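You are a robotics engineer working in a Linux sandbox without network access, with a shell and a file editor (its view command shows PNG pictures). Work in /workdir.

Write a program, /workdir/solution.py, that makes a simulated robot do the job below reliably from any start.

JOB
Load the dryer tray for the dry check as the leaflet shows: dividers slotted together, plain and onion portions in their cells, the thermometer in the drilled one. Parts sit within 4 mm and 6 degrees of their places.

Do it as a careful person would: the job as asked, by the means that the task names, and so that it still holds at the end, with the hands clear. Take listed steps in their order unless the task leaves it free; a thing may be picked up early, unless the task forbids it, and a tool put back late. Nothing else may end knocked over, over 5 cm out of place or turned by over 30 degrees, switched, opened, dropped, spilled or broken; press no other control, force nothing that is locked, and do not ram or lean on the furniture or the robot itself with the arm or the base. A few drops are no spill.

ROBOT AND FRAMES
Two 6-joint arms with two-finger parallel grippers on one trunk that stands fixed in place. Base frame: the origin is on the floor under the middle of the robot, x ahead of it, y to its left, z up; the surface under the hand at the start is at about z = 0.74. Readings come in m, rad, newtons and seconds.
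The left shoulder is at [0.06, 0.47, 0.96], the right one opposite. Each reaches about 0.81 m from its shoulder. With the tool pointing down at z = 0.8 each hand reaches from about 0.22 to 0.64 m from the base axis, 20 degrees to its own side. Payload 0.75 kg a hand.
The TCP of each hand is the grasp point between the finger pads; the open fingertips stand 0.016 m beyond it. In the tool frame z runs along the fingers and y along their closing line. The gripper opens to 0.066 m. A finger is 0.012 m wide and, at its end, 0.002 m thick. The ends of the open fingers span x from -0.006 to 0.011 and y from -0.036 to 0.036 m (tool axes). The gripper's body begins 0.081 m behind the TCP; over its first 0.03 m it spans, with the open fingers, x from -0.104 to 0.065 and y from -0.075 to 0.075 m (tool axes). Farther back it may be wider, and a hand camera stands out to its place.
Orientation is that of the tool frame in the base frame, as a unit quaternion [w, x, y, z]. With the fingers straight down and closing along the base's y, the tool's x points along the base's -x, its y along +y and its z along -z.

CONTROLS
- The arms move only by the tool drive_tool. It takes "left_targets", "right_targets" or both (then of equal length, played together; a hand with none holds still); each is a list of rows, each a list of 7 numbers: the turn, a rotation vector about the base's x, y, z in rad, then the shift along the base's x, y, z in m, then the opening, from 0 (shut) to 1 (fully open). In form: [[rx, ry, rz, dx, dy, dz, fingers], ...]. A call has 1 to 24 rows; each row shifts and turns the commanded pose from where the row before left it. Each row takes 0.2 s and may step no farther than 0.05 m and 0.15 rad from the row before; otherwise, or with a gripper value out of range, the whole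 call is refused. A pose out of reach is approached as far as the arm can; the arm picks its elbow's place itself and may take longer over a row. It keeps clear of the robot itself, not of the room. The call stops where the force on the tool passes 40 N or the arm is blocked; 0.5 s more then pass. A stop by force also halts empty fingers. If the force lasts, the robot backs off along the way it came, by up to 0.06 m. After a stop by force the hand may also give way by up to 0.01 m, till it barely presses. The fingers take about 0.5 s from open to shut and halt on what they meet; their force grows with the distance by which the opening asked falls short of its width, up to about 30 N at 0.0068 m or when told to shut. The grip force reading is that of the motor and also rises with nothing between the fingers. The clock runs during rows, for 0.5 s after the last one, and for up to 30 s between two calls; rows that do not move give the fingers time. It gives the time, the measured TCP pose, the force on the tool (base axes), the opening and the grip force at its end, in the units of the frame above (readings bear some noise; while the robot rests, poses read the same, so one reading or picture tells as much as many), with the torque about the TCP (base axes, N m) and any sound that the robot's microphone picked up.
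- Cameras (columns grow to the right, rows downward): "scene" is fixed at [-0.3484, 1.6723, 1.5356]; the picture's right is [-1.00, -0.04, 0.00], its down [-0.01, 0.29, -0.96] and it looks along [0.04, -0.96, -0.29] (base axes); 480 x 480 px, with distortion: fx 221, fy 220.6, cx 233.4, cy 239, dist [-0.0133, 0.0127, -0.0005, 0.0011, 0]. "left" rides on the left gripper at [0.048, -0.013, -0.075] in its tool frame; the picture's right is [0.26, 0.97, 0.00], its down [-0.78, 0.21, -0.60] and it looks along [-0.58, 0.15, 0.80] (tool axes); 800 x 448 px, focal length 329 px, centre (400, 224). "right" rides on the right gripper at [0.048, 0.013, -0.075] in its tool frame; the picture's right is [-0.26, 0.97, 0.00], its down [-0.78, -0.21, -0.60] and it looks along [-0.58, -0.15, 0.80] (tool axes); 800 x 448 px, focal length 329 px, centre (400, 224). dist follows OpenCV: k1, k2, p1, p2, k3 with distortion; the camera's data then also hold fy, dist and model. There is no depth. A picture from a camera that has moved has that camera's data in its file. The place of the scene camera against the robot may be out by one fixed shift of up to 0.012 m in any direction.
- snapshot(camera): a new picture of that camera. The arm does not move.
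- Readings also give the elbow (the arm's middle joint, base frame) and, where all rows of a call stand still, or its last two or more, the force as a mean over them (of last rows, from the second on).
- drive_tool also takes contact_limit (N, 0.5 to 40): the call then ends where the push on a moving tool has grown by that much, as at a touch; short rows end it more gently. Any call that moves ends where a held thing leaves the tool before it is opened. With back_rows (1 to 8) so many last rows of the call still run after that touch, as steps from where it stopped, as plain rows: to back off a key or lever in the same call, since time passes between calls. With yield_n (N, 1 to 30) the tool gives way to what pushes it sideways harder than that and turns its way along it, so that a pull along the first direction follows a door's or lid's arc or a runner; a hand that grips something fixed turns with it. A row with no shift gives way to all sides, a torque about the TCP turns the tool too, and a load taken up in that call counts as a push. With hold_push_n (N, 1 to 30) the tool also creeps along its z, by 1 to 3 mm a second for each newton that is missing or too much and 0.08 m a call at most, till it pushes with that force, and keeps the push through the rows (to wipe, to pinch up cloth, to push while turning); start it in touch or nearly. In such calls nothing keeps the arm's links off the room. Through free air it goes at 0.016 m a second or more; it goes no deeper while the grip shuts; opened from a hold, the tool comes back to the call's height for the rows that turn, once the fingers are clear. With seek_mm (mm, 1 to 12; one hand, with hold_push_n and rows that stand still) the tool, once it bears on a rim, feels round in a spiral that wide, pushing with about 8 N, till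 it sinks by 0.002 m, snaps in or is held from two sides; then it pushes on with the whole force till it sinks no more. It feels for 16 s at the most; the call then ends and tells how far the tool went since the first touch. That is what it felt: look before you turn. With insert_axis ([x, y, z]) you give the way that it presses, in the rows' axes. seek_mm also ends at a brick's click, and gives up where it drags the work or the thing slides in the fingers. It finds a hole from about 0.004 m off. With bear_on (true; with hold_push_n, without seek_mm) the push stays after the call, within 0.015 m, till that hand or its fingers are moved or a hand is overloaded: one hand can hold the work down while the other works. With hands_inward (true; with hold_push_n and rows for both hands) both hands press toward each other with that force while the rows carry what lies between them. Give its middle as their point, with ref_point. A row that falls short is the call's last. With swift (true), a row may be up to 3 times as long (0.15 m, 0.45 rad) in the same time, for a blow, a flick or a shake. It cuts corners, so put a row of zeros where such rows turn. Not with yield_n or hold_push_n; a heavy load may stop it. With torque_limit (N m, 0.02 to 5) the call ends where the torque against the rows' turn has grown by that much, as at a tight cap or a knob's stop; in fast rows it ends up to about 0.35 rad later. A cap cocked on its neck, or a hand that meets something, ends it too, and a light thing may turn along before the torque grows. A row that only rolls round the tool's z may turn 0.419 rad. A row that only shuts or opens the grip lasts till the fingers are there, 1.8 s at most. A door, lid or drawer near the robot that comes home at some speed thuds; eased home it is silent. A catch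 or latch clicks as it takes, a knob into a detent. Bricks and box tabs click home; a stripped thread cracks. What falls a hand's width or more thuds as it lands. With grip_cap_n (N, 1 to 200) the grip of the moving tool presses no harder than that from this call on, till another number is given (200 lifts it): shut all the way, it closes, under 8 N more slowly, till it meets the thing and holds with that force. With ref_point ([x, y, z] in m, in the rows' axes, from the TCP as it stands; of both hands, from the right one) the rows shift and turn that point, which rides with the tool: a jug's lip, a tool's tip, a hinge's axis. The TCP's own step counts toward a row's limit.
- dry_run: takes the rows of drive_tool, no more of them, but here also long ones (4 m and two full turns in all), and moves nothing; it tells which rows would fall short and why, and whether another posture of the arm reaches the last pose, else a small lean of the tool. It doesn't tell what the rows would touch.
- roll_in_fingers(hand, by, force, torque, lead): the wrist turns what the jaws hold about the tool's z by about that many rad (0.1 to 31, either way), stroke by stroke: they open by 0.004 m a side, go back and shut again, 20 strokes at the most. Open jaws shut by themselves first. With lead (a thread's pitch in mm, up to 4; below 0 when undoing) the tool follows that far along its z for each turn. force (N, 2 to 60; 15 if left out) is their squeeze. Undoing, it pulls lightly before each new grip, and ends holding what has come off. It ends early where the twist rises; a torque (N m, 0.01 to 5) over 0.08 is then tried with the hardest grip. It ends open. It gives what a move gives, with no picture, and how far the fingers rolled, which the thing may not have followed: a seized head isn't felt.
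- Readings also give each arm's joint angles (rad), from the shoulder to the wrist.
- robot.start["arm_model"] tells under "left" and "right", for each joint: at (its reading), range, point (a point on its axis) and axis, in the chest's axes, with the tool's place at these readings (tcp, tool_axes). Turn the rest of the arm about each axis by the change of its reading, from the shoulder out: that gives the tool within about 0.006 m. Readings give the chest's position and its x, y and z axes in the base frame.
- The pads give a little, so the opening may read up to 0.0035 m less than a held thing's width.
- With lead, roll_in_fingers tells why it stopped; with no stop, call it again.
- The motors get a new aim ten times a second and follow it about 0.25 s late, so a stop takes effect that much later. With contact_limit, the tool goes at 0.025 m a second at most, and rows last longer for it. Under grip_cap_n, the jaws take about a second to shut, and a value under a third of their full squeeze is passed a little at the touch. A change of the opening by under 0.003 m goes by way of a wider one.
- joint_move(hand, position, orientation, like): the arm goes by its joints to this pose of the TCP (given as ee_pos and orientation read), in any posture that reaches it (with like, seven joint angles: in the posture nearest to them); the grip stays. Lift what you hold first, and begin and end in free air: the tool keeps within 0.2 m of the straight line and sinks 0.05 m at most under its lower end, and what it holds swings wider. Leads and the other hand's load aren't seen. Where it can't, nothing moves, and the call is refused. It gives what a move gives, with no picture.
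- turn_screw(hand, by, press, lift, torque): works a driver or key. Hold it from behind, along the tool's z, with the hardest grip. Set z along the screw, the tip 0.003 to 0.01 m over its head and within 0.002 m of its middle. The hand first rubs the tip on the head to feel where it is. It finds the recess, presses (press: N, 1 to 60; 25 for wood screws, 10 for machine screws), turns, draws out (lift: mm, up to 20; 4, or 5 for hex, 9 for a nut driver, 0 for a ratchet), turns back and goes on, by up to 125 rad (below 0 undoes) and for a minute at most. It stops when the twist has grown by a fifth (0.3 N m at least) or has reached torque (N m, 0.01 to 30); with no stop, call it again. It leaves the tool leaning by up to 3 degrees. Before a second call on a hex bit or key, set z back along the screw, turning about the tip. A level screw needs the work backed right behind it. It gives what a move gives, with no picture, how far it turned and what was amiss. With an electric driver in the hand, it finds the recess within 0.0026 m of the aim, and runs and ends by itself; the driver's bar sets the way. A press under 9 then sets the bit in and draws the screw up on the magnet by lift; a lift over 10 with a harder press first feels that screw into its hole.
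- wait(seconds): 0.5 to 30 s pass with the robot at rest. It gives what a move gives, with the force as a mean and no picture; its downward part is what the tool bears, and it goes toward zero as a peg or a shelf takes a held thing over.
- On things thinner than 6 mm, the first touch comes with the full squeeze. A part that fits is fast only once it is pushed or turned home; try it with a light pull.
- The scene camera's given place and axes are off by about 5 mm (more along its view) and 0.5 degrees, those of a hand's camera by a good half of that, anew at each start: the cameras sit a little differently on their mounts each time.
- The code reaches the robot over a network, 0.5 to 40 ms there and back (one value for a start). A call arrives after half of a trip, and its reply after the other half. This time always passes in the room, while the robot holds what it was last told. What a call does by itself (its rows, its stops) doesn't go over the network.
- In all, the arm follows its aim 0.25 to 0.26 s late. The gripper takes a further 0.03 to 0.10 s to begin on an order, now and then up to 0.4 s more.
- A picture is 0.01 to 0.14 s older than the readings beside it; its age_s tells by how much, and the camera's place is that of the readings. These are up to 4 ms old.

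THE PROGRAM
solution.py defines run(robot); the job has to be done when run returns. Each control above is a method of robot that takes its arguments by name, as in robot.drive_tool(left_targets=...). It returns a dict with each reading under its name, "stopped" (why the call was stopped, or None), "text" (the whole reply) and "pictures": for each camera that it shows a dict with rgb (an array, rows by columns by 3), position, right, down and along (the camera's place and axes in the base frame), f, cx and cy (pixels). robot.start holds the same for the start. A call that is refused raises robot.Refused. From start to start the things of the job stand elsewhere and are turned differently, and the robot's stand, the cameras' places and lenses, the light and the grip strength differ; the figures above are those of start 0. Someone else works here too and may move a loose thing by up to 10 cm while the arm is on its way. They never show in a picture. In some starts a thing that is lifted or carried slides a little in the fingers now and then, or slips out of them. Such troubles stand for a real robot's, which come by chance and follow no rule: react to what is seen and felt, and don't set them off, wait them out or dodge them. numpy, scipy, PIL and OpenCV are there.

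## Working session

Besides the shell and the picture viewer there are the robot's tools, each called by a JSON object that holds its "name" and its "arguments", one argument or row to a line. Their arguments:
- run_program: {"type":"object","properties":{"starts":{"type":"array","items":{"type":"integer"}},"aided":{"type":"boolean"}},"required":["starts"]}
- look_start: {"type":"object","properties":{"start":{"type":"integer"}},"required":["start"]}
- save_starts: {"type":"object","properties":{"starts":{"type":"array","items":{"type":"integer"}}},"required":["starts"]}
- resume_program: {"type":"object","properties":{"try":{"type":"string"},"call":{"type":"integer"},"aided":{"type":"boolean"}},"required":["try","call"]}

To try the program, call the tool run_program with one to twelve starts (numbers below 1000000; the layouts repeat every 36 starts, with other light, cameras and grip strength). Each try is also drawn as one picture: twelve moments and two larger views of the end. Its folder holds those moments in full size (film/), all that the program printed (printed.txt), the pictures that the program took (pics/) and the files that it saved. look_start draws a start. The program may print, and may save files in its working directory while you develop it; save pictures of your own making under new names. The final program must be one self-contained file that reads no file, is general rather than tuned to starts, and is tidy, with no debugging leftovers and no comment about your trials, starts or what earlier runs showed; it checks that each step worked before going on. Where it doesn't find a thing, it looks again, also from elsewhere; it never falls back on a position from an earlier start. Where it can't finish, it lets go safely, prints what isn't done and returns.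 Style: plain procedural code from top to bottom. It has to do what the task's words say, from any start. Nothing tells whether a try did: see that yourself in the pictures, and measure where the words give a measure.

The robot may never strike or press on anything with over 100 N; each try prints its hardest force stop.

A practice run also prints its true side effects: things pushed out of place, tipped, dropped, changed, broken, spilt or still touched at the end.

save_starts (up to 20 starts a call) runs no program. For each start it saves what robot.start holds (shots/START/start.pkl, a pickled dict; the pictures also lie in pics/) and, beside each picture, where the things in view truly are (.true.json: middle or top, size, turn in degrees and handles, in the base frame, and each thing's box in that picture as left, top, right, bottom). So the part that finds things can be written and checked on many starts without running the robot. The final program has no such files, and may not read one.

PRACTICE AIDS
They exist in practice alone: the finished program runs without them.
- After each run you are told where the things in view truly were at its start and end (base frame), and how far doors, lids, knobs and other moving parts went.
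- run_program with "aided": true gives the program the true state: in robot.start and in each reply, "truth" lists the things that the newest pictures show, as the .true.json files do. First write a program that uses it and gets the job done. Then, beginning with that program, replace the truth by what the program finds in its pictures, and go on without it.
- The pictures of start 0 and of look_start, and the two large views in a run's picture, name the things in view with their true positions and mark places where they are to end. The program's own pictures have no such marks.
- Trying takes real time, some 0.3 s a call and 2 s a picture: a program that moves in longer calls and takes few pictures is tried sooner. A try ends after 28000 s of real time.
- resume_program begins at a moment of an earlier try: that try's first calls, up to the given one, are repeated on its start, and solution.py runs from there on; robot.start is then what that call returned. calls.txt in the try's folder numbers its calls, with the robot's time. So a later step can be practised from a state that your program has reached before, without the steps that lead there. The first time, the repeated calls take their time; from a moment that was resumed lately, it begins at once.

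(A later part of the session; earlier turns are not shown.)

```bash
cd /workdir && ls && wc -l src/* && cat src/h_handle.py
```

```text
all2.sh
an1.py
an2.py
an3.py
build.sh
c14.py
c54.py
c67.py
c87.py
col1.py
cr.py
dr.py
e1.py
e2.py
e3.py
e4.py
ed.py
exp1.py
exp2.py
fg1.py
fg2.py
fg3.py
fg4.py
fin.py
fit1.py
fit2.py
fit7.txt
fr1.py
fr2.py
fr3.py
fr4.py
fr5.py
geo.py
j1.py
j2.py
j3.py
j4.py
j5.py
j6.py
j7.py
jl.py
k2.py
kin.py
ks.py
ks2.py
ks3.py
ks4.py
lf.py
lib0.py
lint.py
mm.py
mont.py
nt.sh
o1.py
o10.py
o11.py
o12.py
o13.py
o14.py
o15.py
o2.py
o3.py
o4.py
o5.py
o6.py
o7.py
o8.py
o9.py
off.py
ov.py
p1.py
pics
plot.py
pm.py
q1.py
q2.py
q3.py
q4.py
q5.py
q6.py
q7.py
q8.py
rp.py
rs.py
rs2.py
runs
sh1.py
shots
solution.py
src
src_bak1
src_bak2
src_bak3
src_bak4
src_bak5
src_bak6
src_bak7
st1.py
start0
sv.py
tab.py
tab2.py
tab3.py
tt.py
v
vis0.py
wl.py
    73 src/a_base.py
   247 src/b_arm.py
   106 src/c_things.py
   264 src/d_see.py
   129 src/e_find.py
   178 src/ef_thermo.py
   269 src/f_plan.py
   203 src/g_look.py
   328 src/h_handle.py
   245 src/k_job.py
    86 src/m_run.py
    25 src/t_div.py
    30 src/t_drag.py
    14 src/t_flip.py
     7 src/t_job.py
     7 src/t_leaf.py
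    25 src/t_m2.py
    18 src/t_m3.py
    23 src/t_motion.py
    24 src/t_push.py
    25 src/t_ramp.py
    30 src/t_seat.py
    25 src/t_set.py
    12 src/t_survey.py
    17 src/t_th.py
    19 src/t_trim.py
    82 src/z_dev.py
  2511 total
# ------------------------------------------------------------------ picking and placing

ROUGHLY, AFLOAT, FIRST_TOUCH = 0.006, 0.0025, 0.055
WIDTHS = {"portion": (0.05, 0.0615), "cross": (0.0008, 0.006), "long": (0.0008, 0.006), "tray": (0.002, 0.012),
          "stem": (0.0006, 0.005), "dial": (0.012, 0.032), "side": (-0.004, 0.004)}
PUSH, SLOW = 0, False
ENTRIES = {"long": ENTRY, "cross": 0.013, "portion": ENTRY, "thermometer": 0.018}
TRIES = ((0, 0), (0, 0.0022), (0, -0.0022), (0.002, 0), (-0.002, 0))
SLIPS = sorted(itertools.product((0, -0.012, 0.012), (0, 0.008, 0.015), (0, -0.2, 0.2, -0.45, 0.45)),
               key=lambda slip: np.abs(slip) @ (30, 20, 1))


def check_grip(w, plan):
    low, high = WIDTHS[plan.part]
    if not all(low <= w.arms[hand].width <= high for hand in plan.grips):
        raise Trouble(f"the {plan.thing.name} is not in the fingers")


def squared(grip, planned):
    """A tool's pose in a thing's frame, once the fingers have centred the thing and turned it square."""
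    closing = planned[:3, 1]
    return nudged(grip, np.r_[closing * (closing @ (planned - grip)[:3, 3]), np.cross(grip[:3, 1], closing)])


def tools_for(plan, pose):
    """The poses of the hands that put the thing at this pose."""
    return {hand: pose @ grip for hand, grip in plan.grips.items()}


def reach_for(w, plan):
    """Look at the thing from close by, then lower the open fingers to it."""
    thing, hands = plan.thing, list(plan.grips)
    goals = tools_for(plan, thing.pose)
    go_to(w, {hand: drawn_back(tool, HOVER) for hand, tool in goals.items()})
    line(w, {hand: drawn_back(tool, CLOSE) for hand, tool in goals.items()}, 0.012, rest=2)
    views, expected, sort = [look(w, hand) for hand in hands], thing.pose, thing.sort
    measured = thing.name in COUNTS and thing.in_tray and thing.inspected
    refit(w, views, thing, KNOWN if measured else SLID if len(hands) > 1 else STILL)
    note(w, "before", thing, step_between(expected, thing.pose))
    if thing.seen < (0.15 if thing.name == "thermometer" else 0.35) or thing.ends_seen < 0.3:
        raise Trouble(f"the {thing.name} is not where it was")
    if thing.name == "portion" and not thing.handled:
        sort_portion(thing, views)
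        if thing.sort != sort:
            raise Trouble(f"the portion is {thing.sort}, not {sort}")
    for hand in hands:
        w.arms[hand].fingers = OPENINGS[plan.part] / FULL_OPENING
    goals = tools_for(plan, thing.pose)
    settle(w, raised(goals, ENTRY), 0.0012)
    line(w, goals, 0.008, touching=True)
    note(w, "down", thing, miss_of(w, goals))
    if 0.003 < np.linalg.norm(miss_of(w, goals)) < 0.009:
        for hand in hands:
            w.arms[hand].play = np.clip(w.arms[hand].play, -1, 1)
        line(w, goals, 0.008, touching=True)
        note(w, "down again", thing, miss_of(w, goals))
    if np.linalg.norm(miss_of(w, goals)) > 0.006:
        raise Trouble(f"the fingers are held up on their way to the {thing.name}")
    thing.handled, thing.inspected, thing.tolerance, w.finished = thing.handled + 1, False, ROUGHLY, False


def take_hold(w, plan):
    """Close the fingers on a thing; on a portion in two stages, as a quick grip may flip one that lies aslant."""
    thing, hands = plan.thing, list(plan.grips)
    reach_for(w, plan)
    if plan.part == "portion":
        set_fingers(w, hands, FIRST_TOUCH)
    set_fingers(w, hands, 0)
    note(w, "shut", thing, miss_of(w, tools_for(plan, thing.pose)))
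    check_grip(w, plan)
    plan.grips = {hand: squared(inverse(thing.pose) @ tool_pose(w.arms[hand]), grip) for hand, grip in plan.grips.items()}


def let_go(w, plan):
    """Open the fingers and draw them back. Returns pictures of the thing from there."""
    thing, hands = plan.thing, list(plan.grips)
    thing.pose, thing.hand = where(w, thing), None
    set_fingers(w, hands, OPENINGS[plan.part])
    tools = {hand: tool_pose(w.arms[hand]) for hand in hands}
    line(w, raised(tools, ENTRY + 0.004), 0.013, rest=0)
    line(w, {hand: drawn_back(tool, HOVER) for hand, tool in tools.items()}, 0.02, rest=1)
    set_fingers(w, hands, FULL_OPENING)
    return [look(w, hand) for hand in hands]


def watchers_for(w, hand, target):
    """Bring the other hand's camera to where it sees the target from its own side. Returns that hand, if any."""
    other = w.arms[HANDS[hand == "left"]]
    _, tool = viewpoint(w, other, target, -other.side * np.pi / 2, 1.0, 0.22,
                        hand_boxes(tool_pose(w.arms[hand]), w.arms[hand].width))
    if tool is None:
        return []
    travel(w, {other.name: tool})
    return [other.name]


def see_held(w, plan, watchers, base=None):
    """Find how the thing sits in the fingers, as against what it is going onto; it may have slid or swung in them.
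    Returns whether it is found."""
    check_grip(w, plan)
    thing, held, doubt = plan.thing, plan.thing.pose, HELD
    views = [look(w, hand) for hand in plan.grips] + [look(w, hand, WATCHING) for hand in watchers]
    if base and base.sort == "drilled":
        views, doubt = [view for view in views if centre_on_hole(view, base)], HELD * (1, 3, 1, 1, 1, 1)
        note(w, "hole", [(view.arm.name, mm(view.slack[:2])) for view in views])
        if not views:
            raise Trouble("the hole is not where it was")
    if thing.name in TWO_HANDED:
        refit(w, views, thing, KNOWN)
        note(w, "held", thing, step_between(held, thing.pose))
        return True
    enough, matches = 0.2 if thing.name == "thermometer" else 0.55, []
    for along, down, swing in SLIPS:
        thing.pose = shift(along, 0, PINCH + down) @ about(1, swing) @ shift(z=-PINCH) @ held
        refit(w, views, thing, doubt)
        matches.append((thing.seen * min(2 * thing.ends_seen, 1) * (1 if matches else 1.35), thing.pose))
        if matches[-1][0] > 1.35 * enough:
            break
    score, thing.pose = max(matches, key=lambda match: match[0])
    note(w, "held", thing, step_between(held, thing.pose), len(matches), score)
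    if score < enough:
        thing.pose = held
    plan.grips = {thing.hand: inverse(thing.pose)}
    return score >= enough


def check_held(w, plan, watchers, base=None):
    if not see_held(w, plan, watchers, base):
        raise Trouble(f"the {plan.thing.name} sits badly in the fingers")


def check_room(w, plan, goal):
    """See that the hands, as they now hold the thing, can still put it at the goal."""
    around = obstacles(room_boxes(w, plan.thing))
    for hand, tool in tools_for(plan, goal).items():
        if joint_margin(w.arms[hand], tool) < -0.06 or clearance(around, place_of(tool, BODY_POINTS)) < 0:
            raise Trouble(f"the {plan.thing.name} has swung too far in the fingers")


def set_down(w, plan, base, place):
    """Lower the held thing to a place in the base thing's frame, or just beside, till it sits.
    Returns any hand that watches."""
    thing, watchers = plan.thing, []
    line(w, tools_for(plan, lifted(base.pose @ place)), 0.025, rest=2 * (thing.name == "portion"))
    if np.linalg.norm(step_between(where(w, thing), base.pose @ place)[3:]) > 0.3:
        raise Trouble(f"the {thing.name} cannot be turned to its place")
    if thing.name == "portion":
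        see_held(w, plan, [])
        check_room(w, plan, base.pose @ place)
    line(w, tools_for(plan, shift(z=0.03) @ base.pose @ place), 0.012, rest=2)
    if base.sort in ("long", "drilled"):
        watchers = watchers_for(w, thing.hand, where(w, thing)[:3, 3] - (0, 0, 0.03 * (base.sort == "drilled")))
    for aside in TRIES:
        check_held(w, plan, watchers, base)
        check_room(w, plan, base.pose @ place)
        goals = tools_for(plan, shift(*aside) @ base.pose @ place)
        if thing.name == "cross":
            line(w, raised(goals, ENTRY), 0.008)
        settle(w, raised(goals, ENTRIES[thing.name]))
        note(w, "entry", thing, miss_of(w, raised(goals, ENTRIES[thing.name])))
        line(w, goals, 0.006, touching=True)
        miss = miss_of(w, goals)
        note(w, "lower", thing, miss)
        if miss[2] > -0.005:
            goals = tools_for(plan, base.pose @ place)
            if thing.name != "thermometer" and np.abs(miss_of(w, goals)[:2]).max() > 0.0012:
                settle(w, raised(goals, AFLOAT - min(miss[2], 0)), 0.0011)
                note(w, "lower again", thing, miss_of(w, goals))
            return watchers
        line(w, raised(goals, 0.032), 0.012, rest=2)
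    raise Trouble(f"the {thing.name} does not go down into its place")


def back_off(w, hand):
    """Open a hand in the air and draw it back along its fingers."""
    set_fingers(w, [hand], w.arms[hand].width + 0.016)
    line(w, {hand: tool_pose(w.arms[hand]) @ shift(z=-0.03)}, 0.012, rest=0)
    w.arms[hand].fingers = 1.0
    line(w, {hand: tool_pose(w.arms[hand]) @ shift(0.014, 0, -0.04)}, 0.02, rest=3)


def hand_over(w, plan, onward):
    """Pass the thermometer from the left hand, which holds its stem, to the right hand, which takes its dial."""
    thing, left, right = plan.thing, w.arms["left"], w.arms["right"]
    offer, take = plan_meeting(w, plan.grips["left"], onward.grips["right"])
    grip = plan.grips["left"] @ inverse(offer) @ take
    line(w, {"left": lifted(tool_pose(left), MEETING_HEIGHT)}, 0.025, rest=0)
    travel(w, {"left": offer}, arch=0)
    travel(w, {"right": where(w, thing) @ grip @ shift(0.014, 0, -HOVER)}, arch=0.02)
    try:
        check_held(w, plan, ["right"])
        goal = where(w, thing) @ grip
        right.fingers = OPENINGS["dial"] / FULL_OPENING
        line(w, {"right": goal @ shift(z=-0.025)}, 0.012)
        settle(w, {"right": goal}, 0.0013, axes=3)
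        note(w, "meet", thing, miss_of(w, {"right": goal}))
        set_fingers(w, ["right"], 0)
        note(w, "shut", thing, miss_of(w, {"right": goal}))
        check_grip(w, onward)
    except Trouble:
        back_off(w, "right")
        raise
    taken = onward.grips["right"] @ inverse(grip) @ squared(inverse(where(w, thing)) @ tool_pose(right), grip)
    thing.pose, thing.hand = inverse(taken), "right"
    plan.part, plan.grips, plan.end = "dial", {"right": taken}, onward.end
    back_off(w, "left")
    check_held(w, plan, ["left"])
    park_others(w, ["right"], arch=0)
    travel(w, {"right": lifted(plan.end @ taken, MEETING_HEIGHT)}, arch=0)


def lowest(thing, pose):
    return min(place_of(pose, (low + high) / 2 + CORNERS * (high - low))[:, 2].min() for low, high in thing.kind.solids)


def put_back(w, plan, origin, tools):
    """Return a held thing to where it lay and the tools took it, as deep as it now hangs in the fingers.
    A thermometer that has changed hands is set down before the tray."""
    thing, held = plan.thing, where(w, plan.thing)
    line(w, tools_for(plan, lifted(held, max(held[2, 3], CARRY_HEIGHT))), 0.016)
    if thing.hand in tools:
        end = tools[thing.hand] @ thing.pose
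        end = shift(z=lowest(thing, origin) - lowest(thing, end)) @ end
    else:
        end = frame(plan.end[:3, :3], (w.tray.pose[0, 3] - 0.18, -0.05, BOARD_TOP + STEM_END + 0.002))
    if thing.name == "thermometer":
        travel(w, tools_for(plan, lifted(end, MEETING_HEIGHT)), arch=0)
    for pose in (lifted(end), end):
        line(w, tools_for(plan, pose), 0.016, touching=True)


def carry(w, plan, base, onward=None):
    """Pick a thing up and set it down at the end of the plan, or of an onward plan for the other hand.
    That end rides with the base thing."""
    thing, hand = plan.thing, next(iter(plan.grips))
    place = inverse(base.pose) @ (onward or plan).end
    take_hold(w, plan)
    origin, tools = thing.pose, tools_for(plan, thing.pose)
    thing.pose, thing.hand, thing.in_tray = inverse(plan.grips[hand]), hand, False
    try:
        standing = thing.name == "thermometer" and origin[2, 2] > 0.9
        line(w, tools_for(plan, origin @ shift(z=0.04) if standing else lifted(origin)), 0.016, rest=0)
        check_grip(w, plan)
        if onward:
            hand_over(w, plan, onward)
        watchers = set_down(w, plan, base, place)
        if base.sort == "drilled":
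            lean_on_rim(w, thing, base)
    except Trouble:
        park_others(w, plan.grips, arch=0)
        holding = [w.arms[hand].width > WIDTHS["stem"][0] for hand in plan.grips]
        if all(holding):
            put_back(w, plan, origin, tools)
        elif any(holding):
            line(w, tools_for(plan, lifted(where(w, thing), TRAY_FLOOR + 0.032)), 0.016)
        raise
    views = let_go(w, plan) + [look(w, hand, WATCHING) for hand in watchers]
    park_others(w, plan.grips)
    if thing.name == "portion":
        thing.pose = resting(w, thing.name, *thing.pose[:2, 3], yaw_of(thing.pose))
        refit(w, views, thing, RELEASED, (0.004, 0.002, 0.001))
    if thing.name in ("long", "cross") or thing.name == "portion" and thing.seen < 0.45:
        locate(w, views, thing)
    thing.in_tray = over_tray(w, *thing.pose[:2, 3])
    note(w, "placed", thing, step_between(base.pose @ place, thing.pose))
    if thing.name != "thermometer" and (thing.seen < 0.4 or not lies_at(thing, base.pose @ place)):
        raise Trouble(f"the {thing.name} is not where it was put")


def slide(w, plan):
    """Shift the tray on the board, or a thing by a little in the tray, by as much as the plan says."""
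    thing, change = plan.thing, inverse(plan.thing.pose) @ plan.end
    take_hold(w, plan)
    end = thing.pose @ change
    goals = raised(tools_for(plan, end), AFLOAT * (thing is not w.tray))
    settle(w, goals, touching=thing is w.tray)
    note(w, "slid", thing, miss_of(w, goals))
    move_to(w, thing, shift(*-miss_of(w, goals)[:2]) @ end)
    refit(w, let_go(w, plan), thing, LYING if thing is w.tray else KNOWN, (0.012, 0.008, 0.004, 0.002, 0.001))
    note(w, "slid to", thing, step_between(end, thing.pose))
    if thing.seen < 0.3:
        raise Trouble(f"the {thing.name} is not where it was put")


def push_round(w, plan):
    """Turn a portion where it lies with the tips of the shut fingers, and find it again."""
    thing = plan.thing
    take_hold(w, plan)
    for share in (1, 0.85):
        line(w, tools_for(plan, shift(*share * plan.stroke) @ thing.pose), 0.006)
    thing.pose = resting(w, thing.name, *plan.end[:2, 3], yaw_of(plan.end))
    let_go(w, plan)
    find_again(w, thing)


def peek(w, tag, thing, portion):  # dev
    look(w, "right")
    T = w.robot.truth or []
    P = where(w, thing); tool = tool_pose(w.arms["right"]); side = tool[:3, 1]; ahead = np.cross(side, UP)
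    rim = P[:3, 3] - P[:3, 2] * (P[2, 3] - portion.pose[2, 3] - 0.011) - portion.pose[:3, 3]
    note(w, tag, "rim %.1f %.1f lean %.1f %.1f z %.1f w %.1f" % (1000 * rim @ ahead, 1000 * rim @ side, 57.3 * P[:3, 2] @ ahead, 57.3 * P[:3, 2] @ side, 1000 * (P[2, 3] - portion.pose[2, 3] - SEATED), 1000 * w.arms["right"].width),
         [(x["centre"], x["tilt"]) for x in T if "button" in x["name"]], [x["centre"] for x in T if "drilled" in x["name"]])


def lean_on_rim(w, thing, portion):
    arm = w.arms["right"]
    if PUSH:
        line(w, {"right": shift(z=SEATED + portion.pose[2, 3] - where(w, thing)[2, 3] - PUSH) @ tool_pose(arm)}, 0.003, touching=True)
        note(w, "pushed", arm.force)
    peek(w, "in", thing, portion)
    if SLOW:
        widths = arm.width + np.linspace(-0.003, 0.004, 22)
        drive(w, {"right": [[0, 0, 0, 0, 0, 1e-5, float(width / FULL_OPENING)] for width in widths]})
        arm.fingers = widths[-1] / FULL_OPENING


def withdraw(w):
    """Let go of everything and raise the hands."""
    for thing in w.things:
        thing.pose, thing.hand = where(w, thing), None
    for hand, arm in w.arms.items():
        tool = tool_pose(arm)
        if arm.fingers < 1 or tool[2, 3] < CARRY_HEIGHT:
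            set_fingers(w, [hand], arm.width + 0.016)
            line(w, {hand: shift(z=max(CARRY_HEIGHT + 0.01 - tool[2, 3], 0.02)) @ tool}, 0.016)
            set_fingers(w, [hand], FULL_OPENING)
```

```bash
cd /workdir && cat src/k_job.py src/m_run.py
```

```text
# ------------------------------------------------------------------ loading the tray

def cells(*spots):
    """Places for portions in the tray's frame, whose x runs to the robot's right and whose y away from it."""
    return [shift(column * PITCH, row * 0.0468, 0.0035) for column, row in spots]


STEPS = {"long": [shift(z=0.0005)],
         "cross": [flat(x, 0, 0.0005, np.pi / 2) for x in NOTCHES[[2, 1, 3, 0]]],
         "plain": cells((-1, 1), (-1, -1), (-2, 1), (-2, -1)),
         "onion": cells((0, 1), (0, -1), (1, 1), (1, -1), (2, 1)),
         "drilled": cells((2, -1))}
AIMED, ALLOWED = {"long": 0.0018, "cross": 0.0026, "plain": 0.0026, "onion": 0.0026, "drilled": 0.002}, 0.0037
PORTIONS = ("plain", "onion", "drilled")
NEAREST_TRAY, EASY, HARD, MOST_HANDLING, MOST_LEAN = 0.44, 3.0, 5.0, 6, np.radians(5.2)


def lies_at(thing, pose, tolerance=None):
    """Whether a thing lies at a pose, either way round."""
    local, tolerance = inverse(pose) @ thing.pose, tolerance or thing.tolerance
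    angle = np.arccos(min(abs(local[0, 0]), 1))
    return (np.linalg.norm(local[:3, 3]) < tolerance and local[2, 2] > 0.995
            and angle < tolerance / (0.15 if thing.name == "long" else 0.04))


def open_places(w, sort):
    """The places for a sort of thing that are not filled, and the things of that sort that are in none."""
    goals = [w.tray.pose @ place for place in STEPS[sort]]
    things = [thing for thing in w.things if thing.sort == sort]
    return ([goal for goal in goals if not any(lies_at(thing, goal) for thing in things)],
            [thing for thing in things if not any(lies_at(thing, goal) for goal in goals)])


def next_step(w):
    """The sort of thing in the leaflet's first step that is not done."""
    return next((sort for sort in STEPS if open_places(w, sort)[0]), None)


def free_way(w, direction):
    """How far the tray can slide toward the robot (-1) or away from it (1), and the thing that stops it."""
    stops, half = [(np.inf, None)], w.tray.kind.size / 2
    for thing in w.things[2:]:
        along, across, _ = body_points(thing, inverse(w.tray.pose) @ thing.pose).T
        if not thing.in_tray and max(along.min(), -along.max()) < half[0] + 0.006 and across.mean() * direction > 0:
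            stops.append(((across * direction).min() - half[1] - 0.02, thing))
    return min(stops, key=lambda stop: stop[0])


def slide_tray(w, goal):
    w.subject = w.tray
    plan = plan_move(w, w.tray, w.tray.pose, goal)
    if plan is None:
        raise Trouble("the tray's rim is out of reach")
    slide(w, plan)


def free_spots(w, thing, near=None):
    """Level spots where a thing can be put: the nearest to a point first or, without one, beside the tray's way."""
    if thing.name == "long":
        return [w.tray.pose @ shift(0, y, 0.0005) for y in (-0.04, -0.06)]
    around = obstacles(surroundings(w) + boxes_of(other for other in w.things[1:] if other is not thing))
    spots, full_turn = [], 2 * np.pi if thing.name == "thermometer" else np.pi
    for x, y, yaw in itertools.product(np.arange(-0.15, 0.16, 0.025), np.arange(-0.545, 0.55, 0.025),
                                       np.arange(0, full_turn, np.pi / 4)):
        pose = resting(w, thing.name, *(w.board.pose[:2, 3] + (x, y)), yaw)
        level = pose[2, 2] > 0.9999
        if thing.name == "thermometer":
            pose = pose @ frame(thing.pose[:3, :3], (0, 0, dial_height(np.arccos(thing.pose[2, 2])) - STEM_END))
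        points = body_points(thing, pose)
        aside = near is not None or np.abs(points[:, 1] - w.tray.pose[1, 3]).min() > 0.275
        if level and aside and clearance(around, points) > 0.015:
            spots.append(pose)
    return sorted(spots, key=lambda pose: np.linalg.norm(pose[:2, 3] - (thing.pose[:2, 3] if near is None else near)))


def move_on(w, thing, spots, leads_on=lambda spot: True):
    """Carry a thing to the first of these spots that it can be taken to and that leads on. Returns whether one does."""
    if thing.handled > MOST_HANDLING or not plan_move(w, thing, thing.pose):
        return False
    for limit, spot in itertools.product((EASY, 25), spots[:60]):
        plan = plan_move(w, thing, thing.pose, spot, limit)
        if plan and leads_on(spot):
            w.subject = thing
            carry(w, plan, w.tray if over_tray(w, *spot[:2, 3]) else w.board)
            return True
    return False


def put_aside(w, thing):
    if not move_on(w, thing, free_spots(w, thing)):
        raise Trouble(f"the {thing.name} is in the way")


def load(w, plan):
    """Take a thing to its place in the tray. A cross divider goes by the notch that the long one has there."""
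    thing = w.subject = plan.thing
    long = next(other for other in w.things if other.name == "long")
    if thing.in_tray and abs(thing.pose[2, 3] - plan.end[2, 3]) < 0.002 and lies_at(thing, plan.end, 0.015):
        start = inverse(w.tray.pose) @ thing.pose
        slide(w, plan)
        for other in w.things:
            if thing is long and other.name == "cross" and other.in_tray:
                moved = long.pose @ inverse(w.tray.pose @ start) @ other.pose
                other.pose = resting(w, "cross", *moved[:2, 3], yaw_of(moved))
                other.inspected, other.tolerance = False, ROUGHLY
    elif thing.name == "cross":
        level = w.tray.pose @ about(2, np.pi * (long.pose[:3, 0] @ w.tray.pose[:3, 0] < 0)) @ STEPS["long"][0]
        plan.end = long.pose @ inverse(level) @ plan.end
        carry(w, plan, long)
    else:
        carry(w, plan, w.tray)


def allow_for_notches(w):
    """Bring the measured places of dividers that are slotted together within the play of their notches."""
    long, offsets = the(w, "long"), []
    for thing, notch in itertools.product(w.things, NOTCHES):
        if thing.name == "cross" and long and lies_at(thing, long.pose @ flat(notch, 0, 0, np.pi / 2), ROUGHLY):
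            along, across, _ = place_of(inverse(long.pose), thing.pose[:3, 3])
            thing.pose = shift(*long.pose[:3, 1] * (np.clip(across, -0.0012, 0.0012) - across)) @ thing.pose
            offsets.append(along - notch)
    if len(offsets) > 1:
        long.pose = long.pose @ shift(np.mean(offsets) - np.clip(np.mean(offsets), -0.0008, 0.0008))


def inspect(w):
    """Measure all that lies in the tray. What was set down since the last time has to lie close to its place,
    but dividers are left alone within the job's limits once portions lie between them."""
    w.subject = None
    views = survey(w, 0)
    for thing in w.things:
        if thing.name in COUNTS and thing.in_tray and not thing.inspected and not well_shown(views, thing):
            views += look_around(w, thing.pose[:3, 3])
    take_stock(w, views)
    allow_for_notches(w)
    filled = any(thing.name == "portion" and thing.in_tray for thing in w.things)
    for thing in w.things:
        if thing.sort in AIMED:
            fresh = thing.tolerance == ROUGHLY and (thing.name == "portion" or not filled)
            thing.tolerance = min(AIMED[thing.sort] + 0.0003 * thing.handled, ALLOWED) if fresh else ALLOWED
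        thing.inspected = True
    note(w, "inspect", views)


def bring_nearer(w, things, goal):
    """Put one of the things where a hand can take it on to the goal, or turn one that no hand can grip."""
    empty = [cell for sort in PORTIONS if things[0].name == "portion" for cell in open_places(w, sort)[0]]
    for thing in things:
        if move_on(w, thing, empty + free_spots(w, thing), lambda spot: plan_move(w, thing, spot, goal)):
            return
    for thing in things:
        push = thing.name == "portion" and not thing.in_tray and plan_push(w, thing)
        if push:
            w.subject = thing
            push_round(w, push)
            return
    w.subject = min(things, key=lambda thing: thing.seen)
    raise Trouble(f"no {things[0].sort} one can be brought to its place")


def advance(w, sort):
    """Bring one thing to its place or, failing that, do something that makes it possible."""
    goals, things = open_places(w, sort)
    if not things:
        w.subject = min((thing for thing in w.things if thing.name == "portion"), key=lambda thing: thing.sighting)
        raise Trouble(f"no {sort} one is left")
    strays = [thing for thing in things if thing.in_tray]
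    goal = goals[0]
    if strays:
        things = strays[:1]
        goal = next((goal for goal in goals if lies_at(things[0], goal, 0.03)), goal)
    plans = [plan_move(w, thing, thing.pose, goal) for thing in things]
    plan = min(filter(None, plans), key=lambda plan: plan.cost - 10 * plan.thing.pose[0, 3], default=None)
    gap, blocker = free_way(w, -1)
    wanted = w.tray.pose[0, 3] - NEAREST_TRAY
    note(w, "plan", sort, plan, gap, wanted)
    cost = plan.cost if plan else np.inf
    if cost > EASY and min(gap, wanted) > 0.02:
        slide_tray(w, shift(-min(gap, wanted)) @ w.tray.pose)
    elif cost > HARD and wanted > 0.02 and blocker.name == "portion" and move_on(w, blocker, free_spots(w, blocker)):
        return
    elif plan:
        load(w, plan)
    elif not (wanted > 0.02 and move_on(w, blocker, free_spots(w, blocker))):
        bring_nearer(w, things, goal)


def see_standing(w, drilled, thing):
    """Look at a thermometer that was put in the hole from all round. Returns whether it stands there."""
    seat = shift(*place_of(drilled.pose, (0, 0, SEATED)))
    if thing is None or np.linalg.norm(thing.pose[:3, 3] - seat[:3, 3]) > 0.03:
        return False
    views = look_around(w, seat[:3, 3], 1.0, 0.17)
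    refit(w, views, drilled, STILL)
    thing.pose = seat = shift(*place_of(drilled.pose, (0, 0, SEATED)))
    refit(w, views, thing, STANDING)
    note(w, "found", thing, step_between(seat, thing.pose))
    return thing.seen > 0.28


def seat_again(w, drilled, thing):
    plan = plan_entry(w, thing, drilled)
    thing.pose = nudged(plan.end, np.r_[thing.pose[:3, 3] - plan.end[:3, 3], np.cross(plan.end[:3, 2], thing.pose[:3, 2])])
    drilled.inspected = False
    carry(w, plan, drilled)


def stand_thermometer(w):
    """Bring the thermometer a step nearer to standing upright in the drilled portion, or see that it does."""
    drilled, thing, w.subject = the(w, "drilled"), the(w, "thermometer"), None
    if see_standing(w, drilled, thing):
        height = thing.pose[2, 3] - drilled.pose[2, 3]
        w.finished = height < SEATED + 0.002 and thing.pose[2, 2] > np.cos(MOST_LEAN)
        if not w.finished:
            seat_again(w, drilled, thing)
        return
    thing = seek_thermometer(w)
    offer, entry = plan_offer(w, thing, thing.pose), plan_entry(w, thing, drilled)
    note(w, "offer", offer and offer.cost, entry and entry.cost)
    if offer:
        drilled.inspected = False
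        carry(w, offer, drilled, entry)
    elif not move_on(w, thing, free_spots(w, thing, (w.tray.pose[0, 3] - 0.18, np.clip(thing.pose[1, 3], 0, 0.35))),
                     lambda spot: plan_offer(w, thing, spot)):
        raise Trouble("the thermometer is out of reach")


def recover(w):
    """After a trouble: let go, and find the thing again that was being handled."""
    withdraw(w)
    thing, w.subject, w.troubled, w.finished = w.subject, None, False, False
    if thing is None or thing.name == "thermometer":
        return
    if thing is w.tray:
        w.surveys += 1
        views = survey(w, w.surveys)
        refit(w, views, w.tray, LYING, (0.015, 0.008, 0.004, 0.002, 0.001))
        if w.tray.seen < 0.45:
            move_to(w, w.tray, find_tray(w, views).pose)
            refit(w, views, w.tray, LYING, (0.015, 0.008, 0.004, 0.002, 0.001))
        take_stock(w, views)
    else:
        find_again(w, thing)


# ------------------------------------------------------------------ the job

MOST_STEPS, MOST_TROUBLES, MOST_ALIKE = 120, 20, 8


def get_bearings(w):
    """Survey the table, calibrate the arms, and find the things."""
    views = survey(w, w.surveys)
    w.surveys += 1
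    calibrate(w, views)
    take_stock(w, views)
    w.home = w.tray.pose
    find_again(w)
    find_thermometer(w, odd_spots(w, views, 3))


def tray_astray(w):
    """Whether the tray stands off the place where it was found; the more tries, the more is let pass."""
    corners = CORNERS * w.tray.kind.size
    return np.abs(place_of(w.tray.pose, corners) - place_of(w.home, corners))[:, :2].max() > 0.001 * (1 + w.returns)


def return_tray(w):
    gap, blocker = free_way(w, 1)
    if blocker and gap + 0.015 < w.home[0, 3] - w.tray.pose[0, 3]:
        put_aside(w, blocker)
    else:
        w.returns += 1
        slide_tray(w, w.home)


def work(w):
    """Do the next thing that the job needs."""
    if w.troubled:
        return recover(w)
    if w.home is None:
        return get_bearings(w)
    if missing(w):
        return find_again(w)
    sort = next_step(w)
    unchecked = {thing.name for thing in w.things if thing.name in COUNTS and thing.in_tray and not thing.inspected}
    if unchecked and sort is None or unchecked - {"portion"} and sort not in COUNTS:
        return inspect(w)
    if sort:
        return advance(w, sort)
    if tray_astray(w):
        return return_tray(w)
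    return stand_thermometer(w)


def left_undone(w):
    if w.home is None:
        return ["everything, as the tray was not found"]
    undone = [f"{len(open_places(w, sort)[0])} {sort} {'divider' if sort in COUNTS else 'portion'}(s) not in place"
              for sort in STEPS if open_places(w, sort)[0]]
    return undone + ["the tray not back in its place"] * bool(tray_astray(w)) + ["the thermometer not seen standing in its hole"]


def run(robot):
    w = SimpleNamespace(robot=robot, arms={hand: new_arm(hand, robot.start) for hand in HANDS}, things=[], home=None,
                        subject=None, surveys=0, returns=0, troubled=False, finished=False)
    if RESUME:  # dev
        w = resume(robot, RESUME)  # dev
    troubles = []
    for _ in range(MOST_STEPS):
        checkpoint(w)  # dev
        try:
            work(w)
        except (Trouble, robot.Refused) as trouble:
            print("Trouble:", trouble)
            note(w, "TROUBLE", str(trouble))
            w.troubled = True
            troubles.append(str(trouble))
        if w.finished or len(troubles) >= MOST_TROUBLES or max(map(troubles.count, troubles), default=0) >= MOST_ALIKE:
            break
    try:
        withdraw(w)
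        if not w.finished and w.home is not None and tray_astray(w):
            return_tray(w)
        park_others(w, [])
        go_to(w, {hand: shift(y=-0.28 * arm.side, z=0.04) @ parking(arm) for hand, arm in w.arms.items()})
    except (Trouble, robot.Refused) as trouble:
        print("The hands are not parked:", trouble)
    print("The tray is loaded." if w.finished else "Not done: " + "; ".join(left_undone(w)) + ".")
```

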